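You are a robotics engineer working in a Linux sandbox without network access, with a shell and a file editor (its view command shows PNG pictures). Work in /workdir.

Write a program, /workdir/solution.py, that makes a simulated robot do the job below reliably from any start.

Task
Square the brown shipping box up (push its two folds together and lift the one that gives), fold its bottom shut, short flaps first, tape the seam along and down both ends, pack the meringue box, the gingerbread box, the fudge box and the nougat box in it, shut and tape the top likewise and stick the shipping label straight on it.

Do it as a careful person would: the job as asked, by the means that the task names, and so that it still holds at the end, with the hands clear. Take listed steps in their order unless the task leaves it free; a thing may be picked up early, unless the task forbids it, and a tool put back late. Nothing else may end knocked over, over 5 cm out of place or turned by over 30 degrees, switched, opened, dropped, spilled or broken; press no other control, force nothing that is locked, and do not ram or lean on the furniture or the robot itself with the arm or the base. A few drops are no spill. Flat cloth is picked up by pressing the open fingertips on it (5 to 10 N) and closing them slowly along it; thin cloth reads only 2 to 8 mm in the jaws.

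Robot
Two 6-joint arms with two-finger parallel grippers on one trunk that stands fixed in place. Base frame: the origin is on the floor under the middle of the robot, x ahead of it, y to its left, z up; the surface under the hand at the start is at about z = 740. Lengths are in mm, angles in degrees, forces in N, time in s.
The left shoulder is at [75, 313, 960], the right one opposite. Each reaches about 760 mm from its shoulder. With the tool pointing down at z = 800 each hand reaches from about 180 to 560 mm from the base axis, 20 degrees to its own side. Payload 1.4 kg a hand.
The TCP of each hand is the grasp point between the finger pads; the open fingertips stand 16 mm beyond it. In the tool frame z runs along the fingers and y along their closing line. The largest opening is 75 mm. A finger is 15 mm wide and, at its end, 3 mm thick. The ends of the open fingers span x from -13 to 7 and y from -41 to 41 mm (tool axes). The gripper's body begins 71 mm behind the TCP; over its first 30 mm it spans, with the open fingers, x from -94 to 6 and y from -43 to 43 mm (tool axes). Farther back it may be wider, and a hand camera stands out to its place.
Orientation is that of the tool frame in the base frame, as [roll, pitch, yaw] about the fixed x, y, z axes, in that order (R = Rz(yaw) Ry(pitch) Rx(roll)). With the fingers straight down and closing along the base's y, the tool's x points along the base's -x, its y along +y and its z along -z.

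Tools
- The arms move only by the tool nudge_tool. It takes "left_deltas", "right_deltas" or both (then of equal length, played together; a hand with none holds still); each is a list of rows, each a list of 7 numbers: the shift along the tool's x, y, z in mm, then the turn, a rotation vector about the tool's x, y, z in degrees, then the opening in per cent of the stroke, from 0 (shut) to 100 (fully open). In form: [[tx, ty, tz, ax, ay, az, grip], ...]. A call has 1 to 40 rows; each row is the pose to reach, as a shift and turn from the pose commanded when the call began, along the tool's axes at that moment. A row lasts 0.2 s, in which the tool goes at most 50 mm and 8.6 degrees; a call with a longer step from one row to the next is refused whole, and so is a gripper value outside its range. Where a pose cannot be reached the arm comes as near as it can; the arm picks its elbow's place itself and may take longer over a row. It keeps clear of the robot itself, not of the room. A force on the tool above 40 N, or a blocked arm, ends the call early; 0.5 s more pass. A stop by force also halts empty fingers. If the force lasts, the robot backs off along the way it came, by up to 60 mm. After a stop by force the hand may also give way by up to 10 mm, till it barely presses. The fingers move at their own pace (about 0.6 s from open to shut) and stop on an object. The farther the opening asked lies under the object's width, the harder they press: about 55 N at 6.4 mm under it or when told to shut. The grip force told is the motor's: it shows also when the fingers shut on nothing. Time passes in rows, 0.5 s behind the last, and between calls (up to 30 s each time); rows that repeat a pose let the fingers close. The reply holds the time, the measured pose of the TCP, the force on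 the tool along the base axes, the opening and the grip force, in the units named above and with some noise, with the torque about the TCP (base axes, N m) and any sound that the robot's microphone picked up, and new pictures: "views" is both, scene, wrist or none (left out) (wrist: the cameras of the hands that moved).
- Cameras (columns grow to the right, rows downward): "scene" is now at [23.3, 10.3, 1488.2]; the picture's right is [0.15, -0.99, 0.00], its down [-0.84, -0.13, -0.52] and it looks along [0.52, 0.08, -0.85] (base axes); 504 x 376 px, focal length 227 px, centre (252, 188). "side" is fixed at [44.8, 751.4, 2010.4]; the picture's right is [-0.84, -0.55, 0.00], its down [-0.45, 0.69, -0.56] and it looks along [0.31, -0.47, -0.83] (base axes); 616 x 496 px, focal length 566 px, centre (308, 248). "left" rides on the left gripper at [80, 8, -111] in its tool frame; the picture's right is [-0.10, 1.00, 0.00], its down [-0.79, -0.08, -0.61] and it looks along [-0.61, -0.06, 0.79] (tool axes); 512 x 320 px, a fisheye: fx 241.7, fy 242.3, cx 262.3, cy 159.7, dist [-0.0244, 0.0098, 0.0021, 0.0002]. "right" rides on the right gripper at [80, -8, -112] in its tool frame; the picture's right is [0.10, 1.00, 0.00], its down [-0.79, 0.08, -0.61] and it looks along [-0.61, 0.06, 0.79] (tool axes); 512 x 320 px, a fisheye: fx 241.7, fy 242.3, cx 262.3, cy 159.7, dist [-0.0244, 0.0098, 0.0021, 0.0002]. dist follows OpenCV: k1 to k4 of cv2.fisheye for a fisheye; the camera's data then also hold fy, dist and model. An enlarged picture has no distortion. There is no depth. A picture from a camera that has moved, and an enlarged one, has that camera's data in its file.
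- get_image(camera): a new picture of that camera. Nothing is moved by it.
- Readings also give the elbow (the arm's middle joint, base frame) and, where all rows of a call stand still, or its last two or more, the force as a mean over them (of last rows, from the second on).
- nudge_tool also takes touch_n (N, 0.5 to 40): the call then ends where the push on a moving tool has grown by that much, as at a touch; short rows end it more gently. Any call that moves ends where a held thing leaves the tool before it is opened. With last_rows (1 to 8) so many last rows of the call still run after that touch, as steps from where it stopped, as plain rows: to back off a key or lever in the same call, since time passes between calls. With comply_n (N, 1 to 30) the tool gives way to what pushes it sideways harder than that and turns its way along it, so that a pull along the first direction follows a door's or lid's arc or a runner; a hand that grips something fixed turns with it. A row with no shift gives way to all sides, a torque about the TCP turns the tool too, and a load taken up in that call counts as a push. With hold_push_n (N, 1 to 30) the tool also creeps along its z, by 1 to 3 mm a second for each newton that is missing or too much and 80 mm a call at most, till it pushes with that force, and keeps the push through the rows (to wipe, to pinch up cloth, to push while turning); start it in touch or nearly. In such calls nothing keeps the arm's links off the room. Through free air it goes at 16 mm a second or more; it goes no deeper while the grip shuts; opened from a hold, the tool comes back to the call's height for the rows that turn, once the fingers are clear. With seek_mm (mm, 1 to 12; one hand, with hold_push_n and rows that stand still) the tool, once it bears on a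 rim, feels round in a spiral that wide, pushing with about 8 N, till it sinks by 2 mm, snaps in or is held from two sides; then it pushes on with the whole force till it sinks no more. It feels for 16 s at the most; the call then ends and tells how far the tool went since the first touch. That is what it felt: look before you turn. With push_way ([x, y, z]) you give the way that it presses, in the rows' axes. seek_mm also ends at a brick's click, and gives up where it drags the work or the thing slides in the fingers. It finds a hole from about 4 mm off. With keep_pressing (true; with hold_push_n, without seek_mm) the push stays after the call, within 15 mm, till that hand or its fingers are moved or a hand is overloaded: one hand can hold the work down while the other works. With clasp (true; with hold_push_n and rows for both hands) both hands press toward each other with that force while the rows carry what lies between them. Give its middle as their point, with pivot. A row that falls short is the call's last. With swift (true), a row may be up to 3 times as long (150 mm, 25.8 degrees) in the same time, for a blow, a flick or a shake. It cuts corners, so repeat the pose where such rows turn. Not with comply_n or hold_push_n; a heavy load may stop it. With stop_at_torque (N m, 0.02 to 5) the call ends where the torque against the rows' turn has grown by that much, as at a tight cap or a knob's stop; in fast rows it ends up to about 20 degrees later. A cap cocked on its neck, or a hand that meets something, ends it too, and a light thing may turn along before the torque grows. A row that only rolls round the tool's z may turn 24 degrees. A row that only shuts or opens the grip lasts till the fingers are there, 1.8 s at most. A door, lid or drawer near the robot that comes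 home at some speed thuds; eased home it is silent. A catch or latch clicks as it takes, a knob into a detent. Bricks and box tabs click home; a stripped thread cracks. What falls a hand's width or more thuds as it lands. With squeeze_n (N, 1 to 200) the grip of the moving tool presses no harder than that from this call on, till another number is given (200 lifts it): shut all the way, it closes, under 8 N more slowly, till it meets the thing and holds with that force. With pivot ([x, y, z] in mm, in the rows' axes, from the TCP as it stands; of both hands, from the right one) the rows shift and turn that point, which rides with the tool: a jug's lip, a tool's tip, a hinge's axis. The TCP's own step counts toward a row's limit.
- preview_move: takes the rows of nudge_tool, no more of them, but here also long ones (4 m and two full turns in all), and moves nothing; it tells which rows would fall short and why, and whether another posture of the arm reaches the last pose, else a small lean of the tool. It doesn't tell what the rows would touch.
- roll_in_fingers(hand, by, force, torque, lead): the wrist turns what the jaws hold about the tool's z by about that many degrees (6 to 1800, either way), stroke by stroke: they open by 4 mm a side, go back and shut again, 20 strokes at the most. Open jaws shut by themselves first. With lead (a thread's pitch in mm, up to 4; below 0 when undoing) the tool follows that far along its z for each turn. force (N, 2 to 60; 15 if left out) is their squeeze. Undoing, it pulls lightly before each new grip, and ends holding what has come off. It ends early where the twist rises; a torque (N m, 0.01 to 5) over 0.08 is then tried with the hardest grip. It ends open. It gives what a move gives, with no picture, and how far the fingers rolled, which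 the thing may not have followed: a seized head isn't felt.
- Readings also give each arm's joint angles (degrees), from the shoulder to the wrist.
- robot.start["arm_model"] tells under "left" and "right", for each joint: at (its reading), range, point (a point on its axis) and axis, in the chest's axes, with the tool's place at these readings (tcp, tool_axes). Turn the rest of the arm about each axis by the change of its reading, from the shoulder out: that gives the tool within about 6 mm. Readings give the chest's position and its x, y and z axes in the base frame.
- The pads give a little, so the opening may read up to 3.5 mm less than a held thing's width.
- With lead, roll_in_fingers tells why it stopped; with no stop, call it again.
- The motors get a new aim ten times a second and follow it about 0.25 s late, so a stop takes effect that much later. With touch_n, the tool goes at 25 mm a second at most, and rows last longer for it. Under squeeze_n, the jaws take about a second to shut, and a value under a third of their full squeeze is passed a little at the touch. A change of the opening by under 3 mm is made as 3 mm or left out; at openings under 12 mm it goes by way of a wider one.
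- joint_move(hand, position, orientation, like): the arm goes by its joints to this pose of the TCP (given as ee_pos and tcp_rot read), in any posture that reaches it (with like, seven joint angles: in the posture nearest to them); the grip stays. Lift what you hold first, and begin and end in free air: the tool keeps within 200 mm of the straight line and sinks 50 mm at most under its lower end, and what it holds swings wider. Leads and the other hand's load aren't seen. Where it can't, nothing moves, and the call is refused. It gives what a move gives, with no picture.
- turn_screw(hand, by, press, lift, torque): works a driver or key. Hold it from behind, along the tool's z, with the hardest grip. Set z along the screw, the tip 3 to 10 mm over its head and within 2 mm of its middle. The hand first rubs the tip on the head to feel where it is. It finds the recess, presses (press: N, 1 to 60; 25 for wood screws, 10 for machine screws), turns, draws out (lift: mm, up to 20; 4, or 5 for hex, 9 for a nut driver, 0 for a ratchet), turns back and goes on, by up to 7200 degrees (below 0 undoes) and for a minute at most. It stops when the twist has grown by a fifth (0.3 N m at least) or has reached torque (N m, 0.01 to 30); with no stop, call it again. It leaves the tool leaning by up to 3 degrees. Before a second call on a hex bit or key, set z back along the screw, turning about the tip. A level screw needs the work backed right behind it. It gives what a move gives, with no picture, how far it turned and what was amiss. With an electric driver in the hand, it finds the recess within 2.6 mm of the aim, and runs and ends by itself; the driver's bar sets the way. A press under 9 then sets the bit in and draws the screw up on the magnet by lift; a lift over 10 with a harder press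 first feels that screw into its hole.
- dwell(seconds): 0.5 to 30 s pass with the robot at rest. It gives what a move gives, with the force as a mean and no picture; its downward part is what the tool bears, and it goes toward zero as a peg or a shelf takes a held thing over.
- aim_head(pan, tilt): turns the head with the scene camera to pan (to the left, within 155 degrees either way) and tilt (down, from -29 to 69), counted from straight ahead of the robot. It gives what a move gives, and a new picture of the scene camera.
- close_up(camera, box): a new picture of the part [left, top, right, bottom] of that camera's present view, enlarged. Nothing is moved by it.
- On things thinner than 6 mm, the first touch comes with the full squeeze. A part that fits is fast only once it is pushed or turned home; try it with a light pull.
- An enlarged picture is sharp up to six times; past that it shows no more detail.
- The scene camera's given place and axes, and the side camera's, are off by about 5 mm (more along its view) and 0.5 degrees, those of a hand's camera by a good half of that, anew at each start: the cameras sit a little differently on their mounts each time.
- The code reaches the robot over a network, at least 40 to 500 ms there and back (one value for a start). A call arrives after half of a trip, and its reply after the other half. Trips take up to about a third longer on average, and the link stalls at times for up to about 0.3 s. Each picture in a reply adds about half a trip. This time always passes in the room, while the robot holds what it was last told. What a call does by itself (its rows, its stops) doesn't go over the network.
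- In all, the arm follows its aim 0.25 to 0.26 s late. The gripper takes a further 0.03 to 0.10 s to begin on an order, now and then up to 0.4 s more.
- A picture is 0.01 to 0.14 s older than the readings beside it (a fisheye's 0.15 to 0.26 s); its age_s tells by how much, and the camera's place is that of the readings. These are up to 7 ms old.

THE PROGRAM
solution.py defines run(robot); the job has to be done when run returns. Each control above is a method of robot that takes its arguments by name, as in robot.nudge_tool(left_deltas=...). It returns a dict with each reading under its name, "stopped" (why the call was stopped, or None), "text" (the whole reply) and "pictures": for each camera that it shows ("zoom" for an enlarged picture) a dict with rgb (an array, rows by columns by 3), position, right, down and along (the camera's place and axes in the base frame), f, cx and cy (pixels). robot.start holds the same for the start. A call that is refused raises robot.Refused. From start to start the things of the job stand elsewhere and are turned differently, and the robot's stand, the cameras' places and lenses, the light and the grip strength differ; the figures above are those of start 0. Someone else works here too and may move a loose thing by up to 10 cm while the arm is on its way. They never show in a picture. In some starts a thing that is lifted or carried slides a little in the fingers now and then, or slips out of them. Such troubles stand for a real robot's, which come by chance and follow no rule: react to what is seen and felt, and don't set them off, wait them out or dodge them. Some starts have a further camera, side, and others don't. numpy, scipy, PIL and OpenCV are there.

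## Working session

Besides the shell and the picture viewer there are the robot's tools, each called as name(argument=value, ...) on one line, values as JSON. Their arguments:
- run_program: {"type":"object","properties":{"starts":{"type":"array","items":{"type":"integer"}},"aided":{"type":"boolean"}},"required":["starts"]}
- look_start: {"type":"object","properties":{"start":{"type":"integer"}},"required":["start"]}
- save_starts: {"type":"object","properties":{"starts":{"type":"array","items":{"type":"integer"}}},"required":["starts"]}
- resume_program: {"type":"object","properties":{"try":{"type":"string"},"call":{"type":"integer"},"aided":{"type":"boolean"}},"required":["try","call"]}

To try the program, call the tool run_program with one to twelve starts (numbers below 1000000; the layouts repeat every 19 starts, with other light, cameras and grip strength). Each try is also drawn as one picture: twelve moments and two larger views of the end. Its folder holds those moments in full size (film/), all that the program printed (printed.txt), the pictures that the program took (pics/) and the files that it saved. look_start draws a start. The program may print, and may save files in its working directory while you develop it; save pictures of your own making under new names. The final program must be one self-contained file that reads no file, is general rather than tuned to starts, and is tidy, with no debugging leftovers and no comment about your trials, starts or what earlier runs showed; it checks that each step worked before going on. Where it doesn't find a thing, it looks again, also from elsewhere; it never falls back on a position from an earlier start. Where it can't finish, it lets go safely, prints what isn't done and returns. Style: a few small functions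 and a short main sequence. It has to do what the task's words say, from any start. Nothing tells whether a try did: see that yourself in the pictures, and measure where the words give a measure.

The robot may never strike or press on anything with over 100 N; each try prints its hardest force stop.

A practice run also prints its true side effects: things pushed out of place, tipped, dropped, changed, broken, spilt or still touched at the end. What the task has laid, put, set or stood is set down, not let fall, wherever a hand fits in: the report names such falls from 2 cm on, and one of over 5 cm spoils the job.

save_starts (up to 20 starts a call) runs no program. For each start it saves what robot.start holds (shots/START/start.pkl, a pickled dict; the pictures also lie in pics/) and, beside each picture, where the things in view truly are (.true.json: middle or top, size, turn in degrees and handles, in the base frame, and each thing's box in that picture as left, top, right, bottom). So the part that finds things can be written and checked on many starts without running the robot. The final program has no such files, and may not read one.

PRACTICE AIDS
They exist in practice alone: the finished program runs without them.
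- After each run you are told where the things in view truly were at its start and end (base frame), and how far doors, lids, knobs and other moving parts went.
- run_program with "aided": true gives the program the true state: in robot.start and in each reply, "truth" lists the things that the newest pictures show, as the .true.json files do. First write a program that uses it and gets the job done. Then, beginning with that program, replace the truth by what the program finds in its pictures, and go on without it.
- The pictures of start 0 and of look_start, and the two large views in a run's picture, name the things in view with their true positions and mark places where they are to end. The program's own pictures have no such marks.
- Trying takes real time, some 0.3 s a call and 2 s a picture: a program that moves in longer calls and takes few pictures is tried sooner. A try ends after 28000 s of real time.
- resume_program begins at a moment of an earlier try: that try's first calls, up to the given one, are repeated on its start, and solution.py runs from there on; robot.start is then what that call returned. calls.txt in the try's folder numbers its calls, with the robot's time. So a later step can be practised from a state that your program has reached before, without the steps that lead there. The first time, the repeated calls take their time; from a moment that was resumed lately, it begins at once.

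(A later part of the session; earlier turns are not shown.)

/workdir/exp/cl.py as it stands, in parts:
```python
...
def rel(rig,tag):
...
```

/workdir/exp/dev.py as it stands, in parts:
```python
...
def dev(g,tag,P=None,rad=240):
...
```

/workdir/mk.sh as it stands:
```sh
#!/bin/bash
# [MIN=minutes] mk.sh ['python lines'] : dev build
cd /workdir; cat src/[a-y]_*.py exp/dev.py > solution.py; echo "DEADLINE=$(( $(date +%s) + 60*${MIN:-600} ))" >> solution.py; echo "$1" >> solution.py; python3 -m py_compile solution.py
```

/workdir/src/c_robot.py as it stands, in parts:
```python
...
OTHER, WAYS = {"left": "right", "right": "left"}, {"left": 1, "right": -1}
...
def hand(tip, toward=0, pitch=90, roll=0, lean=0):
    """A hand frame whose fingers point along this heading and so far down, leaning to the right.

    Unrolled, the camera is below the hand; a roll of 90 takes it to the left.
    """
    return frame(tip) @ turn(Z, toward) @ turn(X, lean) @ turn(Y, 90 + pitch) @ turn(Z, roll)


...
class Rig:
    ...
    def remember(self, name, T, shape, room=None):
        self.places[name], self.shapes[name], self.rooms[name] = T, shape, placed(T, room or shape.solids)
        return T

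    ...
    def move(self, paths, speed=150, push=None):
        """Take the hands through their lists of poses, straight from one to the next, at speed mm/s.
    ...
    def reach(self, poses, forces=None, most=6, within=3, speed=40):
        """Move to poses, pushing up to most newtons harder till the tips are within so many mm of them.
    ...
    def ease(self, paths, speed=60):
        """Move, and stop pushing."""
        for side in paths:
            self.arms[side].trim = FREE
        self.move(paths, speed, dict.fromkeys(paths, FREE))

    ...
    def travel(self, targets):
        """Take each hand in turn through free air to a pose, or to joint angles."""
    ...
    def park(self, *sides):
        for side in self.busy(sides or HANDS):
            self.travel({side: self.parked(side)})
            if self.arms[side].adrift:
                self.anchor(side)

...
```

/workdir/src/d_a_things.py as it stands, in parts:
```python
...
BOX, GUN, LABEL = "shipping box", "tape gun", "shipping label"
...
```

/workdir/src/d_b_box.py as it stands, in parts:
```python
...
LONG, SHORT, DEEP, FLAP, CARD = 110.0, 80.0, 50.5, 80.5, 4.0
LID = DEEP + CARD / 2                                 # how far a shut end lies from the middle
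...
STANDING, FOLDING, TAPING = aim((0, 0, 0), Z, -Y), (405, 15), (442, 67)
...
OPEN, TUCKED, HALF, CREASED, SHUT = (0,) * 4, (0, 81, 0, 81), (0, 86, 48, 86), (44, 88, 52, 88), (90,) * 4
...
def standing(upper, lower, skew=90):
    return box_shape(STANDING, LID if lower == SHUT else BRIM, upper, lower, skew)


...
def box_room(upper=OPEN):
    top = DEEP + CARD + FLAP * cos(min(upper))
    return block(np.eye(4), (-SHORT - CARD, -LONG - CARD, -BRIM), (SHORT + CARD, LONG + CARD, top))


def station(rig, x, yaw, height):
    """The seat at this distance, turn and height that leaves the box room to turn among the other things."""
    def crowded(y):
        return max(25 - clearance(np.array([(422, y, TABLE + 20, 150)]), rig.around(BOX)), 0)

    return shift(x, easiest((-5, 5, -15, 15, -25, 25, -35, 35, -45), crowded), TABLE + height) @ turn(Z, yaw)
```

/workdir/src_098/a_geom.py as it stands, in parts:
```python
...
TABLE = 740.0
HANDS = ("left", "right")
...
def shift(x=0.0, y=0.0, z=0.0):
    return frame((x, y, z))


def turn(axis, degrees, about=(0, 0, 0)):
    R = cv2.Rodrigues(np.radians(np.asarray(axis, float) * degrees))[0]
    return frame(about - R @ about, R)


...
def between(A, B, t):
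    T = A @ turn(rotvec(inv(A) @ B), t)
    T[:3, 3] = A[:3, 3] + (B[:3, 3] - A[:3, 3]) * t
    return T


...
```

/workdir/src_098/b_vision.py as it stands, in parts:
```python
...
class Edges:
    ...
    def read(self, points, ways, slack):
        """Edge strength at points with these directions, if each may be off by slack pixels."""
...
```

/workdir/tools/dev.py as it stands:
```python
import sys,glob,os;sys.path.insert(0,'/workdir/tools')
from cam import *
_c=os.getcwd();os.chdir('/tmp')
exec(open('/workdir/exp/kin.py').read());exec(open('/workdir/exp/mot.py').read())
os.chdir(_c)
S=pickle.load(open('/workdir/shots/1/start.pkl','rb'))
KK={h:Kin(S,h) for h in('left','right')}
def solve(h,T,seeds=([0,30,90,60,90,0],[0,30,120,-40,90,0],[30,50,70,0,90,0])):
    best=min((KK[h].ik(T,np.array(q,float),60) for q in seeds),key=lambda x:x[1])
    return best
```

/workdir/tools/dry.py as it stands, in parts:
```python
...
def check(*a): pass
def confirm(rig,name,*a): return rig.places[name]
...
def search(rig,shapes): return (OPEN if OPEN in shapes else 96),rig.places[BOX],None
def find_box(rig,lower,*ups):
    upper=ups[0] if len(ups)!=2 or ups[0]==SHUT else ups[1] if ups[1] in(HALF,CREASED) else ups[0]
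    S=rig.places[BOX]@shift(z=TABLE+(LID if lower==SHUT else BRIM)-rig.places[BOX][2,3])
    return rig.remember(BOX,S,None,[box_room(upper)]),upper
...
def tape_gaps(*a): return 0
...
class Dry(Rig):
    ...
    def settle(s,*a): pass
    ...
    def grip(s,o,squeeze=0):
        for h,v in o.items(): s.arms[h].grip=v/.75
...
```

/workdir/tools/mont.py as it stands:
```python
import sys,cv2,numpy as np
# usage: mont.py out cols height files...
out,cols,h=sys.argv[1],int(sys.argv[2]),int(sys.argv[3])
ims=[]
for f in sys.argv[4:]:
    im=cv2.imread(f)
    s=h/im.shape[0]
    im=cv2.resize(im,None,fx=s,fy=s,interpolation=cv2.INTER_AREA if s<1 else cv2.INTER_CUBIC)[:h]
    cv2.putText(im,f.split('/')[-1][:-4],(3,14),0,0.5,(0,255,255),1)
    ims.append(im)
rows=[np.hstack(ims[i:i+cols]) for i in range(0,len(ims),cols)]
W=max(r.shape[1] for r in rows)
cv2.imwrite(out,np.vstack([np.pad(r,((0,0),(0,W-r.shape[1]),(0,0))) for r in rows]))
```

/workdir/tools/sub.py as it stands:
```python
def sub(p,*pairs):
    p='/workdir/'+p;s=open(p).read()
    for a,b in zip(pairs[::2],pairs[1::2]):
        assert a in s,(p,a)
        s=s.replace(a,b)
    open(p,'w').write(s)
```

```bash
cd /workdir; cat > src/f_clasp.py <<'EOF'

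# ---------------------------------------------------------------- turning the box

CLASP = {"left": (22, 62, 0, 7), "right": (30, 112, 0, -7)}   # how the shut tips meet the long walls with their pads
SQUEEZE = 6


def clasping(T, gap=0):
    """The hands on the long walls, on the y axis of the frame T."""
    return {side: T @ turn(X, -90 * way) @ hand((0, 0, SHORT + CARD + 1 + gap), *CLASP[side]) for side, way in WAYS.items()}


def upend(rig, hold, landing):
    """Clasp the box off its middle and lift it, so that it swings round under the tips; land it over its lowest edge.

    hold and landing are frames midway between the tips.
    """
    def carry(T, height=None, force=SQUEEZE):
        T = T if height is None else shift(z=TABLE + height - T[2, 3]) @ T
        rig.reach(clasping(T), {side: -way * force * T[:3, 1] for side, way in WAYS.items()}, most=4, within=5)
        rel(rig, "carry %s" % height)

    rig.grip(dict.fromkeys(HANDS, 0))
    rig.travel({side: shift(z=70) @ T for side, T in clasping(hold, 35).items()})
    confirm(rig, BOX)
    rig.move(clasping(hold, 18), 100)
    rig.move(clasping(hold, 7), 60)
    rig.settle(*HANDS)
    carry(hold)
    dev(rig, "clasp")
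    above = landing @ shift(-75)
    for part, height in ((0.1, 118), (0.3, 142), (0.6, 179)):
        carry(between(hold, above, part), height)
    dev(rig, "hangs")
    carry(above, 179)
    dev(rig, "turned!")
    carry(between(above, landing, 0.2), 164)
    carry(landing, 139)
    dev(rig, "lower")
    rig.move(clasping(shift(z=-6) @ landing), 30)
    dev(rig, "down")
    rig.ease(clasping(shift(z=-3) @ landing))
    rig.move({side: [T, shift(z=70) @ clasping(landing, 40)[side]] for side, T in clasping(landing, 20).items()}, 80)


def turn_over(rig):
    """Turn the box end over end, from its open flaps onto its taped bottom."""
    def upright():
        return search(rig, {True: standing(OPEN, SHUT), False: standing(SHUT, OPEN)})[0]

    if not upright():
        seat, _ = find_box(rig, OPEN, SHUT)
        spot, across = station(rig, TAPING[0] - 25, TAPING[1], LID), turn(Z, -90)
        upend(rig, seat @ across @ shift(-25, 0, -37), spot @ across @ shift(25, 0, 39))
        rig.remember(BOX, spot @ shift(y=-25), standing(OPEN, SHUT), [box_room()])
        rig.park()
        check(upright(), "the box doesn't swing round")
EOF
./mk.sh "$(cat exp/cl.py)"'
RESUME=("098_start2",9);LAST=9;TRIES=1;NOPIC[0]=True'
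```

```text
(no output)
```

resume_program(try="098_start2", call=549, aided=true)

```text
start 2: the program ran to its end; ended at 1234 s after 44 calls; force stops 0; side effects: none; picture: runs/107_start2/film.png
truly, at the start (base frame, mm): meringue box middle [299.0, 331.0, 761.0], turned 21.0 degrees; brown shipping box inside top [312.0, 129.0, 823.0], turned -83.0 degrees; gingerbread box middle [307.0, 452.0, 757.0], turned -174.0 degrees; fudge box middle [294.0, -393.0, 755.0], turned -6.0 degrees; nougat box middle [421.0, -422.0, 754.0], turned -126.0 degrees; shipping label middle [443.0, 361.0, 815.0], turned -109.0 degrees; label feeder middle [467.0, 353.0, 777.0], turned -109.0 degrees; brown shipping box left wall middle [352.0, 164.0, 748.0], turned to 2.0 degrees (shut 90.0, open 0.0); brown shipping box left top flap middle [439.0, 174.0, 748.0], turned to 0.0 degrees (shut 90.0, open 0.0); brown shipping box left bottom flap middle [266.0, 154.0, 748.0], turned to 0.0 degrees (shut 90.0, open 0.0); red tape gun middle [415.0, -233.0, 769.0], turned -13.0 degrees; short toadstool stem middle [348.0, -620.0, 777.0], turned -90.0 degrees; brown shipping box front top flap middle [447.0, 145.0, 742.0], turned to 0.0 degrees (shut 90.0, open 0.0); brown shipping box front bottom flap middle [265.0, 124.0, 742.0], turned to 0.0 degrees (shut 90.0, open 0.0); chocolate fir middle [448.0, -620.0, 795.0], turned -90.0 degrees; tall toadstool stem middle [398.0, -670.0, 788.0], turned -90.0 degrees
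truly, at the end (base frame, mm): brown shipping box middle [398.0, -86.0, 792.0], turned 161.0 degrees; meringue box middle [299.0, 331.0, 761.0], turned 21.0 degrees; brown shipping box inside top [425.0, -8.0, 748.0], turned 161.0 degrees; gingerbread box middle [307.0, 452.0, 757.0], turned -174.0 degrees; fudge box middle [294.0, -393.0, 755.0], turned -6.0 degrees; nougat box middle [421.0, -422.0, 754.0], turned -126.0 degrees; shipping label middle [443.0, 361.0, 815.0], turned -109.0 degrees; short toadstool stem middle [348.0, -620.0, 777.0], turned -90.0 degrees; chocolate fir middle [448.0, -620.0, 795.0], turned -90.0 degrees; tall toadstool stem middle [398.0, -670.0, 788.0], turned -90.0 degrees; label feeder middle [467.0, 353.0, 777.0], turned -109.0 degrees; chocolate fir middle [448.0, -670.0, 795.0], turned -90.0 degrees; short toadstool stem middle [348.0, -720.0, 777.0], turned -90.0 degrees; cake pillar middle [498.0, -620.0, 801.0], turned -90.0 degrees; cake pillar middle [498.0, -670.0, 801.0], turned -90.0 degrees; drying block middle [423.0, -695.0, 754.0], turned -90.0 degrees
truly, parts that move: brown shipping box left wall turns from 90 (shut) to 0 (open) degrees: 2 at the start, 2 to 89 on the way, 89 at the end; brown shipping box left top flap turns from 90 (shut) to 0 (open) degrees: 0 at the start, 0 to 0 on the way, 0 at the end; brown shipping box left bottom flap turns from 90 (shut) to 0 (open) degrees: 0 at the start, 0 to 90 on the way, 89.7 at the end; brown shipping box front top flap turns from 90 (shut) to 0 (open) degrees: 0 at the start, 0 to 0.9 on the way, 0.8 at the end; brown shipping box front bottom flap turns from 90 (shut) to 0 (open) degrees: 0 at the start, 0 to 90.1 on the way, 90 at the end; brown shipping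 box back wall turns from 90 (shut) to 0 (open) degrees: 91 at the start, 91 to 91 on the way, 91 at the end; brown shipping box back bottom flap turns from 90 (shut) to 0 (open) degrees: 90.3 at the start, 89.9 to 90.3 on the way, 89.9 at the end; brown shipping box back top flap turns from 90 (shut) to 0 (open) degrees: 1.1 at the start, 0.7 to 1.1 on the way, 0.7 at the end
Stopped, because the box doesn't swing round. Not done: turn the box over
```

```bash
cd /workdir; cut -c1-170 runs/107*/log.txt
```

```text
== 9 turn_over call 549 t=1153 20:52 cpu 0
search False [441.4  -5.7 871. ] 66.8 0.46 0.9 False:1.46 True:1.17
search (90, 90, 90, 90) [441.5  -5.6 871. ] 66.9 0.46 0.9 (90, 90, 90, 90):1.46
flaps (90, 90, 90, 90) [441.3  -5.6 871. ] 66.9 0.46
easiest 0 -5 0.0
confirm shipping box [-0.   0.1] 0.49 [-0.1  0. ] 0.48
carry None box [444.2  -4.1 871. ] tilt -0 -23.0 L [-30.   79.4 -38.9] R [-28.2 -87.9 -35.5] z 832.0 835.0 [array([10.,  8., -5.]), array([-9., -9.,  6.])]
carry 118 box [442.8  -7.3 885. ] tilt 8 -24.0 L [-30.2  82.2 -33.8] R [-26.6 -86.2 -36.1] z 856.0 853.0 [array([ 8.,  4., -6.]), array([ 1., -4., -6.])]
carry 142 box [445.2  -6.5 908. ] tilt 25 -24.0 L [-28.2  80.7 -40.4] R [-23.8 -87.8 -38.9] z 884.0 883.0 [array([ 9.,  4., -4.]), array([ 3., -5., -3.])]
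carry 179 box [389.8  -4.9 896. ] tilt -124 171.0 L [ 30.  -97.1   3.6] R [  7.8  66.7 -33.4] z 919.0 921.0 [array([ 9.,  4., -4.]), array([ 5., -6., -4.])]
carry 179 box [370.1  -0.4 896. ] tilt -126 170.0 L [ 27.4 -97.1   1.3] R [  6.2  67.1 -33.3] z 917.0 921.0 [array([ 7.,  3., -5.]), array([ 4., -7., -2.])]
carry 164 box [391.7  -1.5 880. ] tilt -125 167.0 L [ 27.1 -91.8  -9.3] R [  7.1  73.9 -33.2] z 907.0 905.0 [array([-4.,  4.,  1.]), array([-7., -5.,  1.])]
carry 139 box [439.9 -18.7 856. ] tilt -147 165.0 L [ 24.7 -87.1 -16.6] R [  5.1  78.8 -28.4] z 883.0 883.0 [array([-6.,  4.,  4.]), array([-7., -3.,  3.])]
search False [420.7  -9.8 871. ] 71.4 0.47 0.8 False:1.47 True:1.41
MISS turn_over the box doesn't swing round
== None withdraw call 593 t=1233 20:53 cpu 5
GAVE UP
```

```bash
cd /workdir; ls runs/107*/pics | tail -20; cat src/b_vision.py; sed -n '/^def tape_gaps/,/^def /p' src/i_tape.py
```

```text
610_zoom.json
610_zoom.png
615_zoom.json
615_zoom.png
623_zoom.json
623_zoom.png
628_zoom.json
628_zoom.png
631_zoom.json
631_zoom.png
633_zoom.json
633_zoom.png
637_zoom.json
637_zoom.png
642_zoom.json
642_zoom.png
647_zoom.json
647_zoom.png
653_zoom.json
653_zoom.png

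# ---------------------------------------------------------------- pictures

def project(picture, points):
    d = (points - picture["position"]) @ np.array([picture[k] for k in ("right", "down", "along")]).T
    return picture["f"] * d[..., :2] / d[..., 2:] + (picture["cx"], picture["cy"])


def moved(T, picture):
    """The picture with its camera's place and axes carried along by T."""
    axes = {k: T[:3, :3] @ picture[k] for k in ("right", "down", "along")}
    return {**picture, **axes, "position": at(T, picture["position"])}


def tints(picture, grid):
    """The logarithms of red/green, blue/green and brightness at a grid of points; NaN outside the picture."""
    light = np.log(picture["rgb"] + np.float32(8))
    tint = np.dstack([light[..., 0] - light[..., 1], light[..., 2] - light[..., 1], light.mean(2)])
    return cv2.remap(tint, project(picture, grid).astype(np.float32), None, cv2.INTER_LINEAR, borderValue=[np.nan] * 3)


def scale(picture, point):
    """Pixels to the millimetre at a point."""
    return picture["f"] / ((point - picture["position"]) @ picture["along"])


def hidden(picture, points, blocks):
    """Which points lie behind one of the blocks."""
    covered = np.zeros(len(points), bool)
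    for T, half in blocks:
        start = at(inv(T), points)
        way = unit(at(inv(T), picture["position"]) - start) + 1e-9
        ends = np.array([(-half - start) / way, (half - start) / way])
        covered |= ends.max(0).min(1) > np.maximum(ends.min(0).max(1), 0) + 0.3
    return covered


def block_edges(blocks, shortest=10):
    lines = []
    for T, half in blocks:
        for i in np.flatnonzero(2 * half > shortest):
            for signs in ((1, 1), (1, -1), (-1, 1), (-1, -1)):
                lines.append(at(T, [np.insert(signs, i, end) * half for end in (-1, 1)]))
    return lines


def outline(corners):
    return list(zip(corners, np.roll(corners, 1, 0)))


def dotted(lines, spacing=9):
    """Points along lines, and the lines' directions there."""
    points, ways = [], []
    for a, b in lines:
        n = max(1, int(np.linalg.norm(b - a) / spacing))
        points += [a + (b - a) * (i + 0.5) / n for i in range(n)]
        ways += [unit(b - a)] * n
    return np.array(points), np.array(ways)


class Edges:
    """How strongly a picture shows an edge, for each pixel and each of 12 directions."""

    def __init__(self, picture):
        self.picture, self.widened = picture, {}
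        light = np.log(cv2.GaussianBlur(picture["rgb"].astype(np.float32), (0, 0), 0.8) + 12)
        warmth = 2.5 * cv2.GaussianBlur(light[..., 0] - light[..., 2], (0, 0), 0.8)
        down, right = np.gradient(np.dstack([light.mean(2), warmth]), axis=(0, 1))
        self.maps = []
        for angle in np.arange(12) * 15:
            across, along = down * cos(angle) - right * sin(angle), down * sin(angle) + right * cos(angle)
            step = np.maximum(np.abs(across) - np.abs(along), 0).max(2) ** 2
            self.maps.append((step / (step + 0.04 ** 2)).astype(np.float32))

    def read(self, points, ways, slack):
        """Edge strength at points with these directions, if each may be off by slack pixels."""
        if slack not in self.widened:
            square = np.ones((2 * slack + 1,) * 2)
            self.widened[slack] = np.pad([cv2.GaussianBlur(cv2.dilate(m, square), (0, 0), 0.5 + slack / 2)
                                          for m in self.maps], ((0, 0), (1, 1), (1, 1)))
        maps, pixels = self.widened[slack], project(self.picture, points)
        d = project(self.picture, points + ways) - pixels
        direction = np.rint(np.arctan2(d[..., 1], d[..., 0]) * 12 / np.pi).astype(int) % 12
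        u, v = (np.clip(pixels[..., i] + 1.5, 0, maps.shape[2 - i] - 1).astype(int) for i in (0, 1))
        return maps[direction, v, u]


def shown(edges, lines, blocks, slack=2):
    """How well these lines show (0 to 1), as far as the blocks don't hide them."""
    points, ways = dotted(lines, 4)
    seen = ~hidden(edges.picture, points, blocks)
    return edges.read(points, ways, int(slack * scale(edges.picture, points[0])))[seen].sum() / (seen.sum() + 5)


def locate(edges, lines, guess, spread, blocks=(), others=()):
    """The pose near guess at which a model's lines lie best on a picture's edges, and how well (0 to 1).

    spread bounds the shifts along and turns about the model's axes; blocks are the model's own solids
    and others those of the room that may hide it.
    """
    points, ways = dotted(lines)
    seen = ~hidden(edges.picture, at(guess, points), placed(guess, blocks) + list(others))
    if seen.sum() < 10:
        return guess, 0.0
    points, ways = points[seen], ways[seen]
    lever = np.r_[1, 1, 1, np.full(3, np.radians(np.linalg.norm(points, axis=1).mean()))]
    random, best, reach = np.random.default_rng(0), np.zeros((1, 6)), np.array(spread, float)
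    first = int(np.clip(8 * np.prod(1 + reach * lever / 5), 1500, 16000))
    for step, count in ((5, first), (3, min(first, 3000)), (1.5, 1500), (0.7, 800), (0.3, 600)):
        tries = best[random.integers(len(best), size=count)] + random.uniform(-1, 1, (count, 6)) * reach
        R = guess[:3, :3] @ Rotation.from_rotvec(tries[:, 3:], degrees=True).as_matrix()
        some = slice(None, None, 1 + len(points) * count // 2000000)
        fit = edges.read(points[some] @ R.transpose(0, 2, 1) + at(guess, tries[:, None, :3]),
                         ways[some] @ R.transpose(0, 2, 1), int(step * scale(edges.picture, guess[:3, 3]))).mean(1)
        best, reach = tries[np.argsort(-fit)[:count // 100]], np.minimum(reach, 1.5 * step / lever)
    found = best.mean(0)
    return guess @ frame(found[:3]) @ turn(found[3:], 1), fit.max()

def tape_gaps(rig, seat):
    """How many centimetres of the seam and of the near end show no tape."""
    picture, seam = rig.look(at(seat, 30 * Z), 150), seat @ shift(z=LID) @ turn(Z, 90)
    line = [(s, 0) for s in range(-100, 105, 10)] + [(END, z) for z in (-12, -22, -32)]
    tint = tints(picture, at(seam, [[(s, y, z) for y in (-12, -8, 8, 12, -44, -36, 36, 44)] for s, z in line]))
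    orange = tint[..., 0] - tint[..., 1]
    contrast = orange[:, :4].mean(1) - orange[:, 4:].mean(1)
    log("tape", (100 * contrast).round())
    return np.sum(contrast < 0.07)


def tape(rig, lower):
```

```bash
cd /workdir; P=runs/107_start2/pics; python3 tools/mont.py view/a.png 2 480 $(ls $P/*zoom.png | tail -n 12 | head -1) $P/653_zoom.png; ls $P | wc -l
```

```text
24
```

View /workdir/view/a.png

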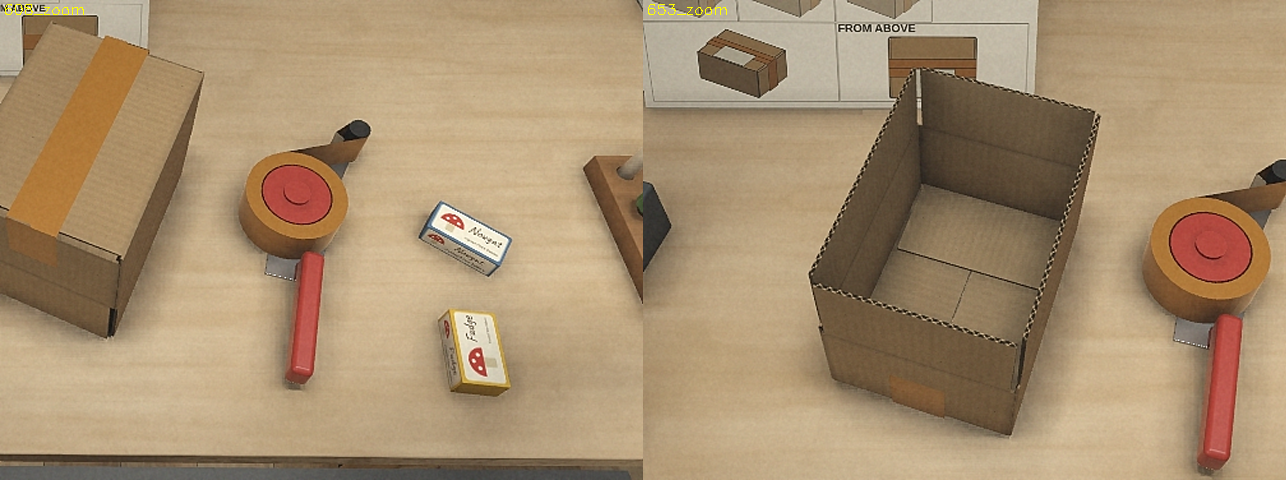

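```bash
cd /workdir; python3 - <<'EOF'
exec(open('/workdir/tools/sub.py').read())
s=open('src/f_clasp.py').read()
s=s[:s.index('def turn_over')]+'''def turn_over(rig):
    """Turn the box end over end, from its open flaps onto its taped bottom."""
    def bottom_up():
        return tape_gaps(rig, find_box(rig, OPEN, SHUT)[0]) < 12

    if bottom_up():
        spot, across = station(rig, TAPING[0] - 25, TAPING[1], LID), turn(Z, -90)
        upend(rig, rig.places[BOX] @ across @ shift(-22, 0, -37), spot @ across @ shift(25, 0, 39))
        rig.remember(BOX, spot, standing(OPEN, SHUT), [box_room()])
        rig.park()
        check(not bottom_up(), "the box doesn't swing round")
    find_box(rig, SHUT, OPEN)
'''
s=s.replace('''        rel(rig, "carry %s" % height)\n''','')
open('src/f_clasp.py','w').write(s)
EOF
cat src/j_pack.py src/d_a_things.py
```

```text
# ---------------------------------------------------------------- packing

# Each hand packs two things side by side in the half of the box that is farther from it.
BERTHS = (("left", 38), ("left", -38), ("right", 38), ("right", -38))
FLOOR = 2 * CARD - LID                                # the height of the box's floor in its seat


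def take_sweet(rig, name, side):
    """Pick a sweet box up by its long sides, with the hand slanting along it."""
    (length, width, height), _ = SWEETS[name]

    def grasp(pitch, lean=0, end=0):
        return turn(Z, end) @ hand((length / 2 - 34, 0, max(height - 19, 12 + abs(lean) / 5)), 0, pitch, lean=lean)

    def trouble(way):
        poses = [shift(z=z) @ rig.places[name] @ grasp(*way) for z in (0, 30, 60, 90)]
        return rig.trouble(side, poses, rig.around(name), width + 24) + abs(way[1]) / 3

    way = easiest([(pitch, lean, end) for pitch in (57, 63, 51, 70, 45, 78, 39, 86)
                   for lean in (0, 10, -10, 20, -20) for end in (0, 180)], trouble)
    rig.grip({side: width + 24})
    rig.travel({side: shift(z=90) @ rig.places[name] @ grasp(*way)})
    T = confirm(rig, name, side) @ grasp(*way)
    rig.move({side: shift(z=32) @ T}, 100)
    rig.settle(side)
    rig.move({side: T}, 50)
    rig.settle(side)
    rig.grip({side: 0}, squeeze=22)
    rig.rest()
    dev(rig, "grip %.1f" % rig.opening(side))
    check(abs(rig.opening(side) - width) < 6, f"the fingers missed the {name}")
    rig.arms[side].hold(name, grasp(way[0]), [(x, 0, height / 2, 30) for x in (-28, 0, 28)])
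    del rig.rooms[name]
    rig.taken = T
    rig.move({side: shift(z=90) @ T}, 100)


def put_back(rig, name, side):
    """Set a held sweet box down where it was taken, to take it anew."""
    rig.travel({side: shift(z=90) @ rig.taken})
    rig.move({side: shift(z=25) @ rig.taken}, 100)
    rig.settle(side)
    rig.move({side: rig.taken}, 25)
    rig.grip({side: rig.opening(side) + 24})
    rig.arms[side].hold()
    rig.move({side: shift(z=90) @ rig.taken}, 100)
    rig.park()


def stow(rig, name, seat, side, row):
    """Set a held sweet box down in its berth; the slanting hand only just fits in."""
    (length, width, _), _ = SWEETS[name]
    base, arm = seat @ turn(Z, -90 * WAYS[side]), rig.arms[side]
    pitch = np.clip(-np.degrees(np.arcsin(arm.grasp[2, 2])), 53, 63)
    ends = at(hand((0, 0, 0), 0, pitch) @ inv(arm.grasp), [(-length / 2, 0, 0), (length / 2, 0, 0)])

    def pose(height, back=0, slant=0):
        tip = (68 - 1.1 * (pitch - 57) - back, row, height + 3 - ends[:, 2].min())
        T = base @ hand(tip, 0, pitch, lean=8 * np.sign(row))
        return turn(np.cross(T[:3, 3] - arm.pivots[0], Z) * (1, 1, 0) / 450, slant, T[:3, 3]) @ T

    slant = easiest((0, 5, 10, 15, 20), lambda slant: arm.strain(pose(BRIM + 20, 20, slant)))
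    way = [pose(BRIM + 20, 20, slant), pose(BRIM - 45, 4, slant / 3), pose(BRIM - 110), pose(FLOOR + 12)]
    rig.travel({side: way[0]})
    confirm(rig, BOX)
    for T in way:
        rig.move({side: T}, 60)
        rig.settle(side)
        dev(rig, "in")
    rig.move({side: pose(FLOOR - 2)}, 25)
    rig.rest()
    high = rig.pose(side)[2, 3] - pose(FLOOR)[2, 3]
    dev(rig, "down! %.1f" % high)
    landed = abs(rig.opening(side) - width) < 6 and high < 15
    if landed:
        rig.grip({side: width + 9})
        arm.hold()
    rig.move({side: way[2::-1]}, 80)
    check(landed, f"the {name} didn't get down to the box's floor")


def pack(rig, name):
    for side in HANDS:
        if rig.arms[side].thing == name:
            put_back(rig, name, side)
    seat, _ = bring_box(rig, FOLDING, SHUT, OPEN)
    y = find(rig, name)[1, 3]
    berth = max(rig.berths, key=lambda berth: WAYS[berth[0]] * y)
    take_sweet(rig, name, berth[0])
    stow(rig, name, seat, *berth)
    rig.berths.remove(berth)
    rig.park()

# ---------------------------------------------------------------- finding things

# A shape has edges, blocks that fill it, patches of colour, and the height of its frame when it lies about.
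Shape = namedtuple("Shape", "lines solids patches level")
# Tints as they differ from the table's.
RED, GREEN, YELLOW, BLUE = (0.55, 0.05, -0.55), (-0.26, -0.1, -0.6), (0.17, -0.42, -0.35), (-0.26, 0.32, -0.55)
WHITE, DARK = (-0.13, 0.18, 0.35), (-0.14, 0.19, -0.95)

GRID = np.stack(np.meshgrid(np.arange(130, 850, 2.0), np.arange(-800, 800, 2.0), TABLE), -1)[:, :, 0]

BOX, GUN, LABEL = "shipping box", "tape gun", "shipping label"
SWEETS = {"meringue box": ((100, 50, 42), RED), "gingerbread box": ((105, 48, 34), GREEN),
          "fudge box": ((75, 45, 30), YELLOW), "nougat box": ((80, 40, 28), BLUE)}
# The gun's frame lies in the middle of its handle: x toward the roller, z up as it lies on the table.
ROLL, ROLLER = np.array([121.0, 24, 0]), np.array([229.0, -34, 0])


def oblong(x, y, z=0):
    return outline(np.array([(x, y, z), (-x, y, z), (-x, -y, z), (x, -y, z)], float))


def ring(middle, radius, count=24):
    return outline(np.array([middle + radius * level(360 * i / count) for i in range(count)]))


def sweet_shape(size, colour):
    """A coloured box with a white label; its frame lies under its middle."""
    x, y, z = np.multiply(size, (0.5, 0.5, 1))
    solid = [block(np.eye(4), (-x, -y, 0), (x, y, z))]
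    return Shape(block_edges(solid), solid, [(colour, oblong(x - 2, y - 2, z)), (WHITE, oblong(x - 12, y - 11, z))], 0)


def gun_shape():
    handle = [block(np.eye(4), (-64, -11, -16), (64, 11, 16))]
    drums = [block(frame(middle) @ turn(Z, angle), (-0.9 * radius, -0.37 * radius, -24), (0.9 * radius, 0.37 * radius, 24))
             for middle, radius in ((ROLL, 54), (ROLLER, 12)) for angle in (0, 45, 90, 135)]
    plate, top = [block(np.eye(4), (150, -36, -29), (225, 0, 20))], ROLL + 24 * Z
    lines = block_edges(handle) + ring(top, 54) + ring(top, 38) + ring(ROLL - 24 * Z, 54) + ring(ROLLER + 25 * Z, 12, 8)
    patches = [(RED, oblong(55, 4, 16)), (RED, ring(top, 28)), (YELLOW, ring(top, 46))]
    return Shape(lines, handle + drums + plate, patches, 29)


def label_shape():
    """The label on its feeder; its frame has x toward its top, away from the end that overhangs."""
    rim = [(np.array([-20, y, 0]), np.array([70, y, 0])) for y in (-48, 48)] + [(np.array([66, -40, 0]), np.array([66, 40, 0]))]
    return Shape(oblong(57, 38), [block(np.eye(4), (-34, -59, -75), (86, 59, -0.5))],
                 [(WHITE, oblong(51, 33)), (DARK, rim)], 75)


SHAPES = {LABEL: label_shape(), GUN: gun_shape(), **{name: sweet_shape(*sweet) for name, sweet in SWEETS.items()}}


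def table_tint(picture):
    return np.nanmedian(tints(picture, GRID[100:-100:5, 60:260:5]), (0, 1))


def spot(picture, shape):
    """The three level poses at which a shape's patches best match a picture's colours, with how well (0 to 1)."""
    usual, layers = table_tint(picture), []
    for colour, lines in shape.patches:
        points = dotted(lines, 4)[0]
        off = (tints(picture, GRID + (shape.level + points[0, 2]) * Z) - usual - colour) / (0.15, 0.15, 0.45)
        layers.append((np.pad(np.nan_to_num(np.exp(-(off ** 2).sum(2) / 2)), 110).astype(np.float32), points))
    rows, columns = GRID.shape[:2]
    scores = np.ones((48, rows, columns), np.float32)
    for i, score in enumerate(scores):
        for likeness, points in layers:
            cells = np.rint(at(turn(Z, 7.5 * i), points[::2]) / 2).astype(int) + 110
            score *= sum(likeness[v:v + rows, u:u + columns] for u, v, _ in cells) / len(cells)
    found = []
    for _ in range(3):
        i, v, u = np.unravel_index(scores.argmax(), scores.shape)
        found.append((frame(GRID[v, u] + shape.level * Z) @ turn(Z, 7.5 * i), scores[i, v, u] ** (1 / len(layers))))
        scores[:, max(v - 20, 0):v + 20, max(u - 20, 0):u + 20] = 0
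    return found


def middle(T, shape):
    """The middle of a shape and a radius that takes it in."""
    ends = at(T, np.reshape(shape.lines, (-1, 3)))
    low, high = ends.min(0), ends.max(0)
    return (low + high) / 2, np.linalg.norm(high - low) / 2


def survey(rig):
    return [rig.look((450, y, TABLE), 290) for y in (380, -400, 0)]


def pick_out(rig, name, pictures):
    """Note where these pictures show a thing best; False if none shows it."""
    shape, things, sightings = SHAPES[name], rig.around(name), [(0.27, None)]
    for picture in pictures:
        edges, others = Edges(picture), things + rig.blocks() * int(picture["position"][0] < 100)
        for guess, match in spot(picture, shape):
            if match > max(score for score, _ in sightings) and not hidden(picture, at(guess, [20 * Z]), things)[0]:
                T, fit = locate(edges, shape.lines, guess, (8, 8, 0, 0, 0, 8), shape.solids, others)
                sightings.append((match * fit * (fit > 0.6), T))
    score, T = max(sightings, key=lambda sighting: sighting[0])
    if T is not None:
        log("found", name, T[:3, 3], round(heading(T[:3, 0]), 1), round(score, 2))
        rig.remember(name, T, shape)
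    return T is not None


def find(rig, name):
    """Look for a thing round its last place, then all over the table, then from the parked hands."""
    point, radius = middle(rig.places.get(name, shift(400, 0, TABLE)), SHAPES[name])
    check(pick_out(rig, name, [rig.look(point, radius + 90)]) or pick_out(rig, name, survey(rig))
          or pick_out(rig, name, [rig.look((450, 440 * way, TABLE), 290, side) for side, way in WAYS.items()]),
          f"the {name} is nowhere to be seen")
    return rig.places[name]


def confirm(rig, name, side=None):
    """With the hands on their way, check from the head or from a hand that a thing is still there; returns how it shows."""
    place, shape = rig.places[name], rig.shapes[name]
    point, radius = middle(place, shape)
    rig.rest()
    edges, others = Edges(rig.look(point, radius + 30, side)), [] if side else rig.blocks()
    (N, near), (T, far) = (locate(edges, shape.lines, place, (mm, mm, 0, 0, 0, mm / 2), shape.solids, others) for mm in (5, 40))
    log("confirm", name, (inv(place) @ N)[:2, 3], round(near, 2), (inv(place) @ T)[:2, 3], round(far, 2))
    check(near > max(0.22 if name == BOX else 0.42, 0.8 * far), f"the {name} isn't where it was")
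    return N
```

```bash
cd /workdir; cat src/h_gun.py src/i_tape.py src/k_label.py
```

```text
# ---------------------------------------------------------------- the tape gun

GUN_BALLS = [(-48, 0, 0, 22), (-10, 0, 0, 22), (30, 0, 0, 22), (*ROLL, 60), (185, -10, 0, 36), (*ROLLER, 28)]
WIELD = hand((45, 0, -10), 0, 88, 180)                # the right hand's grasp for taping
VISE = turn(X, 180) @ hand((0, 0, -10), 0, 90, 180)   # the left hand's, from the other side
SWAP = aim((330, 0, 1130), -Y, X)                     # where the grasp is changed


def bear_gun(rig, side, grasp):
    check(17 < rig.opening(side) < 26, "the gun isn't in the fingers")
    rig.arms[side].hold(GUN, grasp, GUN_BALLS, 5.3, (100, 8, 0), ROLLER)


def see_gun(rig, side):
    """Look how far the gun has slipped along the pads, between which it also rocks; returns its pose."""
    arm, shape = rig.arms[side], SHAPES[GUN]
    rig.rest()
    guess = rig.pose(side) @ inv(arm.grasp)
    edges = Edges(rig.look(*middle(guess, shape)))
    gun, fit = locate(edges, shape.lines, guess, (12, 3, 10, 0, 12, 2), shape.solids, rig.blocks())
    if fit < 0.45:
        gun, fit = locate(edges, shape.lines, guess, (25, 4, 14, 0, 45, 3), shape.solids, rig.blocks())
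    log("see gun", side, (inv(guess) @ gun)[:3, 3], rotvec(inv(guess) @ gun), round(fit, 2))
    check(fit > 0.3, "the gun can't be made out in the hand")
    slip = inv(guess) @ gun
    bear_gun(rig, side, inv(frame(slip[:3, 3] * (1, 0, 1)) @ turn(Y, rotvec(slip)[1])) @ arm.grasp)
    return gun


def hand_over(rig, giver, grasp):
    """Let the other hand take the gun in the air."""
    taker = OTHER[giver]
    rig.travel({giver: SWAP @ rig.arms[giver].grasp})
    rig.settle(giver)
    T = see_gun(rig, giver) @ grasp
    rig.grip({taker: 75})
    rig.travel({taker: T @ shift(z=-65)})
    rig.settle(taker)
    rig.move({taker: T}, 50)
    rig.settle(taker)
    rig.grip({taker: 0})
    bear_gun(rig, taker, grasp)
    rig.arms[giver].hold()
    rig.take_up()
    rig.grip({giver: 60})
    rig.move({giver: rig.goal(giver) @ shift(z=-65)}, 80)


def lift_gun(rig):
    """Pick the gun up in a grasp in which the right hand reaches its place on the table."""
    gun = find(rig, GUN)
    grasp = rig.lifting = easiest([hand((38, 0, -10), 0, pitch) for pitch in (72, 80, 62, 54)], lambda grasp: rig.trouble(
        "right", [shift(z=z) @ gun @ grasp for z in (0, 110)], rig.around(GUN), 46))
    rig.grip({"right": 46})
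    rig.travel({"right": shift(z=110) @ gun @ grasp})
    T = rig.remember(GUN, confirm(rig, GUN, "right"), SHAPES[GUN]) @ grasp
    rig.move({"right": shift(z=45) @ T})
    rig.settle("right")
    rig.move({"right": T}, 50)
    rig.settle("right")
    rig.grip({"right": 0})
    bear_gun(rig, "right", grasp)
    rig.ease({"right": [shift(z=20) @ T, shift(-15, 0, 120) @ T]})


def hold_gun(rig, grasp):
    """Get the gun into the right hand in this grasp, with the left hand for a vise."""
    left, right = (rig.arms[side] for side in HANDS)
    if GUN not in (left.thing, right.thing):
        lift_gun(rig)
    for _ in range(3):
        if right.thing == GUN:
            rig.travel({"right": SWAP @ right.grasp})
            see_gun(rig, "right")
            far, angle = apart(right.grasp, grasp)
            if far < 14 and angle < 9:
                return rig.park("left")
            hand_over(rig, "right", shift(min(right.grasp[0, 3] - 46, 0)) @ VISE)
        hand_over(rig, "left", grasp)
    raise Miss("the gun doesn't sit right in the hand")


def put_gun(rig):
    """Lay the gun back in its place."""
    home, arm = rig.places[GUN], rig.arms["right"]
    hold_gun(rig, rig.lifting)
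    T = home @ arm.grasp
    rig.travel({"right": shift(z=110) @ T})
    rig.move({"right": shift(z=22) @ T}, 100)
    rig.settle("right")
    rig.move({"right": T}, 25)
    arm.hold()
    rig.take_up()
    rig.grip({"right": 46})
    rig.move({"right": shift(z=90) @ T}, 100)
    rig.park()
    far, angle = apart(find(rig, GUN), home)
    rig.remember(GUN, home, SHAPES[GUN])
    check(far < 25 and angle < 15, "the gun doesn't lie in its place")

# ---------------------------------------------------------------- taping

# A seam frame lies on the middle of the seam: x toward the end nearer the robot, z up.
END, RIM = LONG + CARD, 12.0     # where the end walls are, and the roller's radius


def hold_shut(rig, seat, upper, lower):
    """Press both long flaps down with the left hand's two fingers; returns the seat, which shifts under that."""
    holder = seat @ hand((0, 78, LID), -90, 62)
    aside = frame(FLAP / 2 * (sin(upper[0]) - sin(upper[2])) * seat[:3, 0])
    rig.grip({"left": 75})
    rig.travel({"left": aside @ shift(z=85) @ holder})
    confirm(rig, BOX)
    rig.move({"left": aside @ shift(z=10 + FLAP * cos(min(upper))) @ holder}, 40)
    rig.settle("left")
    rig.move({"left": aside @ shift(z=FLAP / 2 * cos(min(upper))) @ holder}, 40, {"left": -4 * Z})
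    rig.move({"left": shift(z=15 * cos(min(upper))) @ holder}, 40, {"left": -12 * Z})
    rig.arms["left"].grip = 64
    rig.move({"left": holder}, 40, {"left": -20 * Z})
    rig.rest()
    height = rig.pose("left")[2, 3] - holder[2, 3]
    dev(rig, "shut! %.1f" % height)
    check(abs(height) < 12, "the long flaps don't go down")
    rig.move({"left": rig.pose("left")}, 30, {"left": -20 * Z - 4.5 * seat[:3, 1]})
    seat, upper = find_box(rig, lower, SHUT, (90, 90, 45, 90), (45, 90, 90, 90))
    check(upper == SHUT, "a long flap stays up")
    return seat


def hold_down(rig, seat):
    """Press on the taped top with the left hand's tips, so that the box stays while its end is taped."""
    presser = seat @ hand((58, 15, LID + 2), -160, 62, -60)
    rig.grip({"left": 0})
    rig.travel({"left": shift(z=8) @ presser @ shift(z=-28)})
    rig.settle("left")
    rig.move({"left": presser}, 40)
    rig.bear({"left": presser}, {"left": -12 * Z})


def let_go(rig, away):
    rig.ease({"left": [rig.goal("left"), shift(z=30) @ rig.goal("left") @ shift(z=-away)]})
    rig.park("left")


def run_tape(rig, seat, upper, lower, force):
    """Roll the tape up the far end, along the seam and down the near end, and cut it there."""
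    seam, arm, wall = seat @ shift(z=LID) @ turn(Z, 90), rig.arms["right"], END + RIM

    def pose(s, z, slope):
        """The hand, with the roller at (s, z) and the handle rising at this slope behind it."""
        return seam @ aim((s, 0, z), Y, (-cos(slope), 0, -sin(slope))) @ frame(-ROLLER) @ arm.grasp

    def roller():
        return at(inv(seam) @ rig.pose("right"), arm.point)

    def note(*a):
        log(np.array(a, float), roller(), "trim", seam[:3, :3].T @ arm.trim, rig.sounds.count("rip"), rig.sounds.count("snap"), "L", at(inv(seam), rig.pose("left")[:3, 3]), *((seam[:3, :3].T @ rig.last[h + "_force"]).round() for h in HANDS))

    def bring(s, z, slope, ahead=0, down=0, within=2):
        rig.reach({"right": pose(s, z, slope)}, {"right": seam[:3, :3] @ (ahead, 0, -down)}, within=within)
        note(s, z, slope, ahead, down)

    def hover(s, z, slope):
        rig.ease({"right": pose(s, z, slope)}, 40)
        rig.settle("right")
        note(s, z, slope)

    def roll(s, z, slope, ahead=0, down=0):
        press = seam[:3, :3] @ (ahead, 0, -down)
        rig.move({"right": pose(s, z, slope)}, 30, {"right": press + arm.trim})
        note(s, z, slope, ahead, down)
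        check(arm.catch_up(press, 6) < 35 and unit(press) @ seam[:3, :3] @ (roller() - (s, 0, z)) < 25,
              "the roller has left its track")

    def land(s):
        """Set the roller on the top, as near to its edge as it stays."""
        for s in (s, s + 10):
            hover(s, RIM + 9, 97)
            bring(s, RIM, 97, 0, 2, within=3)
            bring(s, RIM, 97, 0, 6, within=3)
            if roller()[2] > 0:
                return bring(s, RIM, 97, 0, force, within=3)
            hover(far - 8, 24, 97)
        raise Miss("the roller finds no footing on the top")

    def lean_on(s, z, slope, way):
        """Press the roller on an end wall, harder and harder; returns where it feels the wall."""
        felt = []
        for ahead in (2, 4, 6, force - 2):
            bring(s, z, slope, way * ahead, within=4)
            felt.append(roller()[0] - 1.3 * way * ahead)
            if abs(felt[-1] - s) > 22:
                dev(rig, "slides!")
                rig.ease({"right": pose(s - 25 * way, z, slope)})
                raise Miss("the box slides away from the roller")
        return felt[-1]

    rig.travel({"right": pose(-wall - 35, 10, 97)})
    seat = hold_shut(rig, seat, upper, lower)
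    rig.sounds = ""
    for aside in (0, 9, -9):
        seam = seat @ shift(aside, 0, LID) @ turn(Z, 90)
        hover(-wall - 22, -68, 97)
        far = lean_on(-wall, -68, 97, 1)
        for z in (-57, -46, -35, -24, -13):
            roll(far, z, 97, force - 2)
        dev(rig, "wall1!")
        if "rip" in rig.sounds:
            break
        hover(-wall - 22, -20, 97)
    check("rip" in rig.sounds, "the tape doesn't take")
    bring(far, -8, 97, 5, within=4)
    bring(far - 1, -6, 97, 0.01, within=4)
    rig.press("left", -14 * Z)
    hover(far - 2, RIM + 9, 97)
    land(far + 31)
    for s in range(-87, 107, 12):
        roll(s, RIM, np.interp(s, (-99, -20, 50, 100), (97, 72, 55, 47)), 0, force)
        if s == -39:
            dev(rig, "mid!")
            let_go(rig, 40)
        if s == 93:
            hold_down(rig, seat)
    bring(106, RIM + 1, 47, 0, 0.01, within=4)
    rig.press("left", -20 * Z + 4.5 * seat[:3, 1])
    hover(wall + 14, RIM + 4, 47)
    hover(wall + 12, -15, 47)
    near = lean_on(wall, -15, 47, -1)
    for z in (-27, -40, -53, -66):
        roll(near, z, 47, 2 - force)
    dev(rig, "down!")
    for slope in (53, 59):
        bring(near, -66, slope, -6, within=4)
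    rig.ease({"right": [pose(wall + 30, -66, 60), pose(wall + 30, 40, 60)]}, 40)
    let_go(rig, 0)


def tape_gaps(rig, seat):
    """How many centimetres of the seam and of the near end show no tape."""
    picture, seam = rig.look(at(seat, 30 * Z), 150), seat @ shift(z=LID) @ turn(Z, 90)
    line = [(s, 0) for s in range(-100, 105, 10)] + [(END, z) for z in (-12, -22, -32)]
    tint = tints(picture, at(seam, [[(s, y, z) for y in (-12, -8, 8, 12, -44, -36, 36, 44)] for s, z in line]))
    orange = tint[..., 0] - tint[..., 1]
    contrast = orange[:, :4].mean(1) - orange[:, 4:].mean(1)
    log("tape", (100 * contrast).round())
    return np.sum(contrast < 0.07)


def tape(rig, lower):
    """Tape the upper end; where that leaves gaps, once more and harder."""
    seat, upper = bring_box(rig, TAPING, lower, CREASED, SHUT)
    for force in (11, 14):
        hold_gun(rig, WIELD)
        run_tape(rig, seat, upper, lower, force)
        rig.park()
        seat, upper = find_box(rig, lower, SHUT, CREASED)
        if upper == SHUT and tape_gaps(rig, seat) < 2:
            return
    raise Miss("the tape has gaps")

# ---------------------------------------------------------------- the label

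def take_label(rig, spot):
    """Pinch the label's free end at a slant, in a grasp that also suits its spot, and peel it off the feeder."""
    def way(grasp):
        places = (-40, 35), (-35, -8), (0, -8), (0, 0), (3, 25), (10, 55), (-20, 100)
        return [label @ shift(x, 0, z) @ grasp for x, z in places]

    label = find(rig, LABEL)
    grasps = [hand((-41, 0, 12.5), 0, 30, roll) @ turn(Y, veer) for veer in (0, -15, 15, -30, 30) for roll in (-90, 90)]
    grasp = easiest(grasps, lambda grasp: rig.trouble("left", way(grasp) + [spot @ grasp], rig.around(LABEL, BOX), 42))
    above, before, under, on, *peeling = way(grasp)
    rig.grip({"left": 42})
    rig.travel({"left": above})
    rig.move({"left": before}, 80)
    confirm(rig, LABEL)
    rig.settle("left")
    rig.move({"left": under}, 30)
    rig.settle("left")
    rig.grip({"left": 14})
    rig.move({"left": on}, 30)
    rig.settle("left")
    rig.grip({"left": 0})
    dev(rig, "pinch! %.1f" % rig.opening("left"), label[:3, 3], 110)
    rig.arms["left"].hold(LABEL, grasp, [(x, 0, 0, 38) for x in (-19, 19)])
    rig.move({"left": peeling}, 30)
    rig.park()
    if label_shows(rig, label, 25)[1] > 0.75:
        rig.arms["left"].hold()
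        raise Miss("the label stayed on the feeder")


def label_shows(rig, guess, spread):
    """Where a label lies near a guess, and how well its edges show."""
    T, fit = locate(Edges(rig.look(guess[:3, 3], 110)), SHAPES[LABEL].lines, guess, (spread, spread, 0, 0, 0, 20))
    log("label", (inv(guess) @ T)[:3, 3], round(apart(T, guess)[1], 1), round(fit, 2))
    return T, fit


def lay_label(rig, label):
    """Lay the held label down, far end first, and press it on with the right hand's tips."""
    def held(x, z):
        return label @ shift(x, 0, z) @ grasp

    def dab(x):
        T = label @ hand((x, 0, 0), *way)
        rig.ease({"right": [rig.goal("right"), shift(z=max(T[2, 3] + 16 - rig.goal("right")[2, 3], 0)) @ rig.goal("right")]})
        rig.move({"right": shift(z=14) @ T}, 80)
        rig.settle("right")
        rig.move({"right": T}, 30)
        rig.reach({"right": T}, {"right": -10 * Z})
        dev(rig, "dab", None, 110)

    def trouble(way):
        T = label @ hand((5, 0, 0), *way)
        return right.strain(T) + max(25 - spacing(right.balls(right.solve(T)[0]), left.balls(left.goal)[:-2]), 0)

    left, right = (rig.arms[side] for side in HANDS)
    grasp = left.grasp
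    rig.grip({"right": 0})
    rig.travel({"left": held(22, 100)})
    confirm(rig, BOX)
    for x, z in ((22, 62), (19, 50), (10, 30), (3, 12), (0, 2)):
        rig.move({"left": held(x, z)}, 30)
        rig.settle("left")
    dev(rig, "laid!", None, 130)
    way = easiest([(toward, pitch, roll) for roll in (0, 40, -40) for pitch in (60, 54) for toward in (60, 90, 120, 150)], trouble)
    rig.travel({"right": label @ hand((38, 0, 60), *way)})
    dab(38)
    dab(5)
    rig.grip({"left": 13})
    left.hold()
    rig.move({"left": [held(-35, 4), held(-50, 70)]}, 30)
    rig.park("left")
    dab(-38)
    rig.ease({"right": [rig.goal("right"), shift(z=40) @ rig.goal("right")]})
    rig.park()


def stick_label(rig):
    """Stick the label on the left half of the top, along the seam."""
    middle_of_half = shift(SHORT / 2, 0, LID) @ turn(Z, -90)
    if rig.arms["left"].thing != LABEL:
        take_label(rig, rig.places[BOX] @ middle_of_half)
    lay_label(rig, find_box(rig, SHUT, SHUT)[0] @ middle_of_half)
    aimed = find_box(rig, SHUT, SHUT)[0] @ middle_of_half
    label, fit = label_shows(rig, aimed, 25)
    check(fit > 0.6 and apart(label, aimed)[1] < 8, "the label doesn't lie straight on the box")
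```

```bash
cd /workdir; ./mk.sh 'RESUME=("098_start2",9);TRIES=2'
```

```text
(no output)
```

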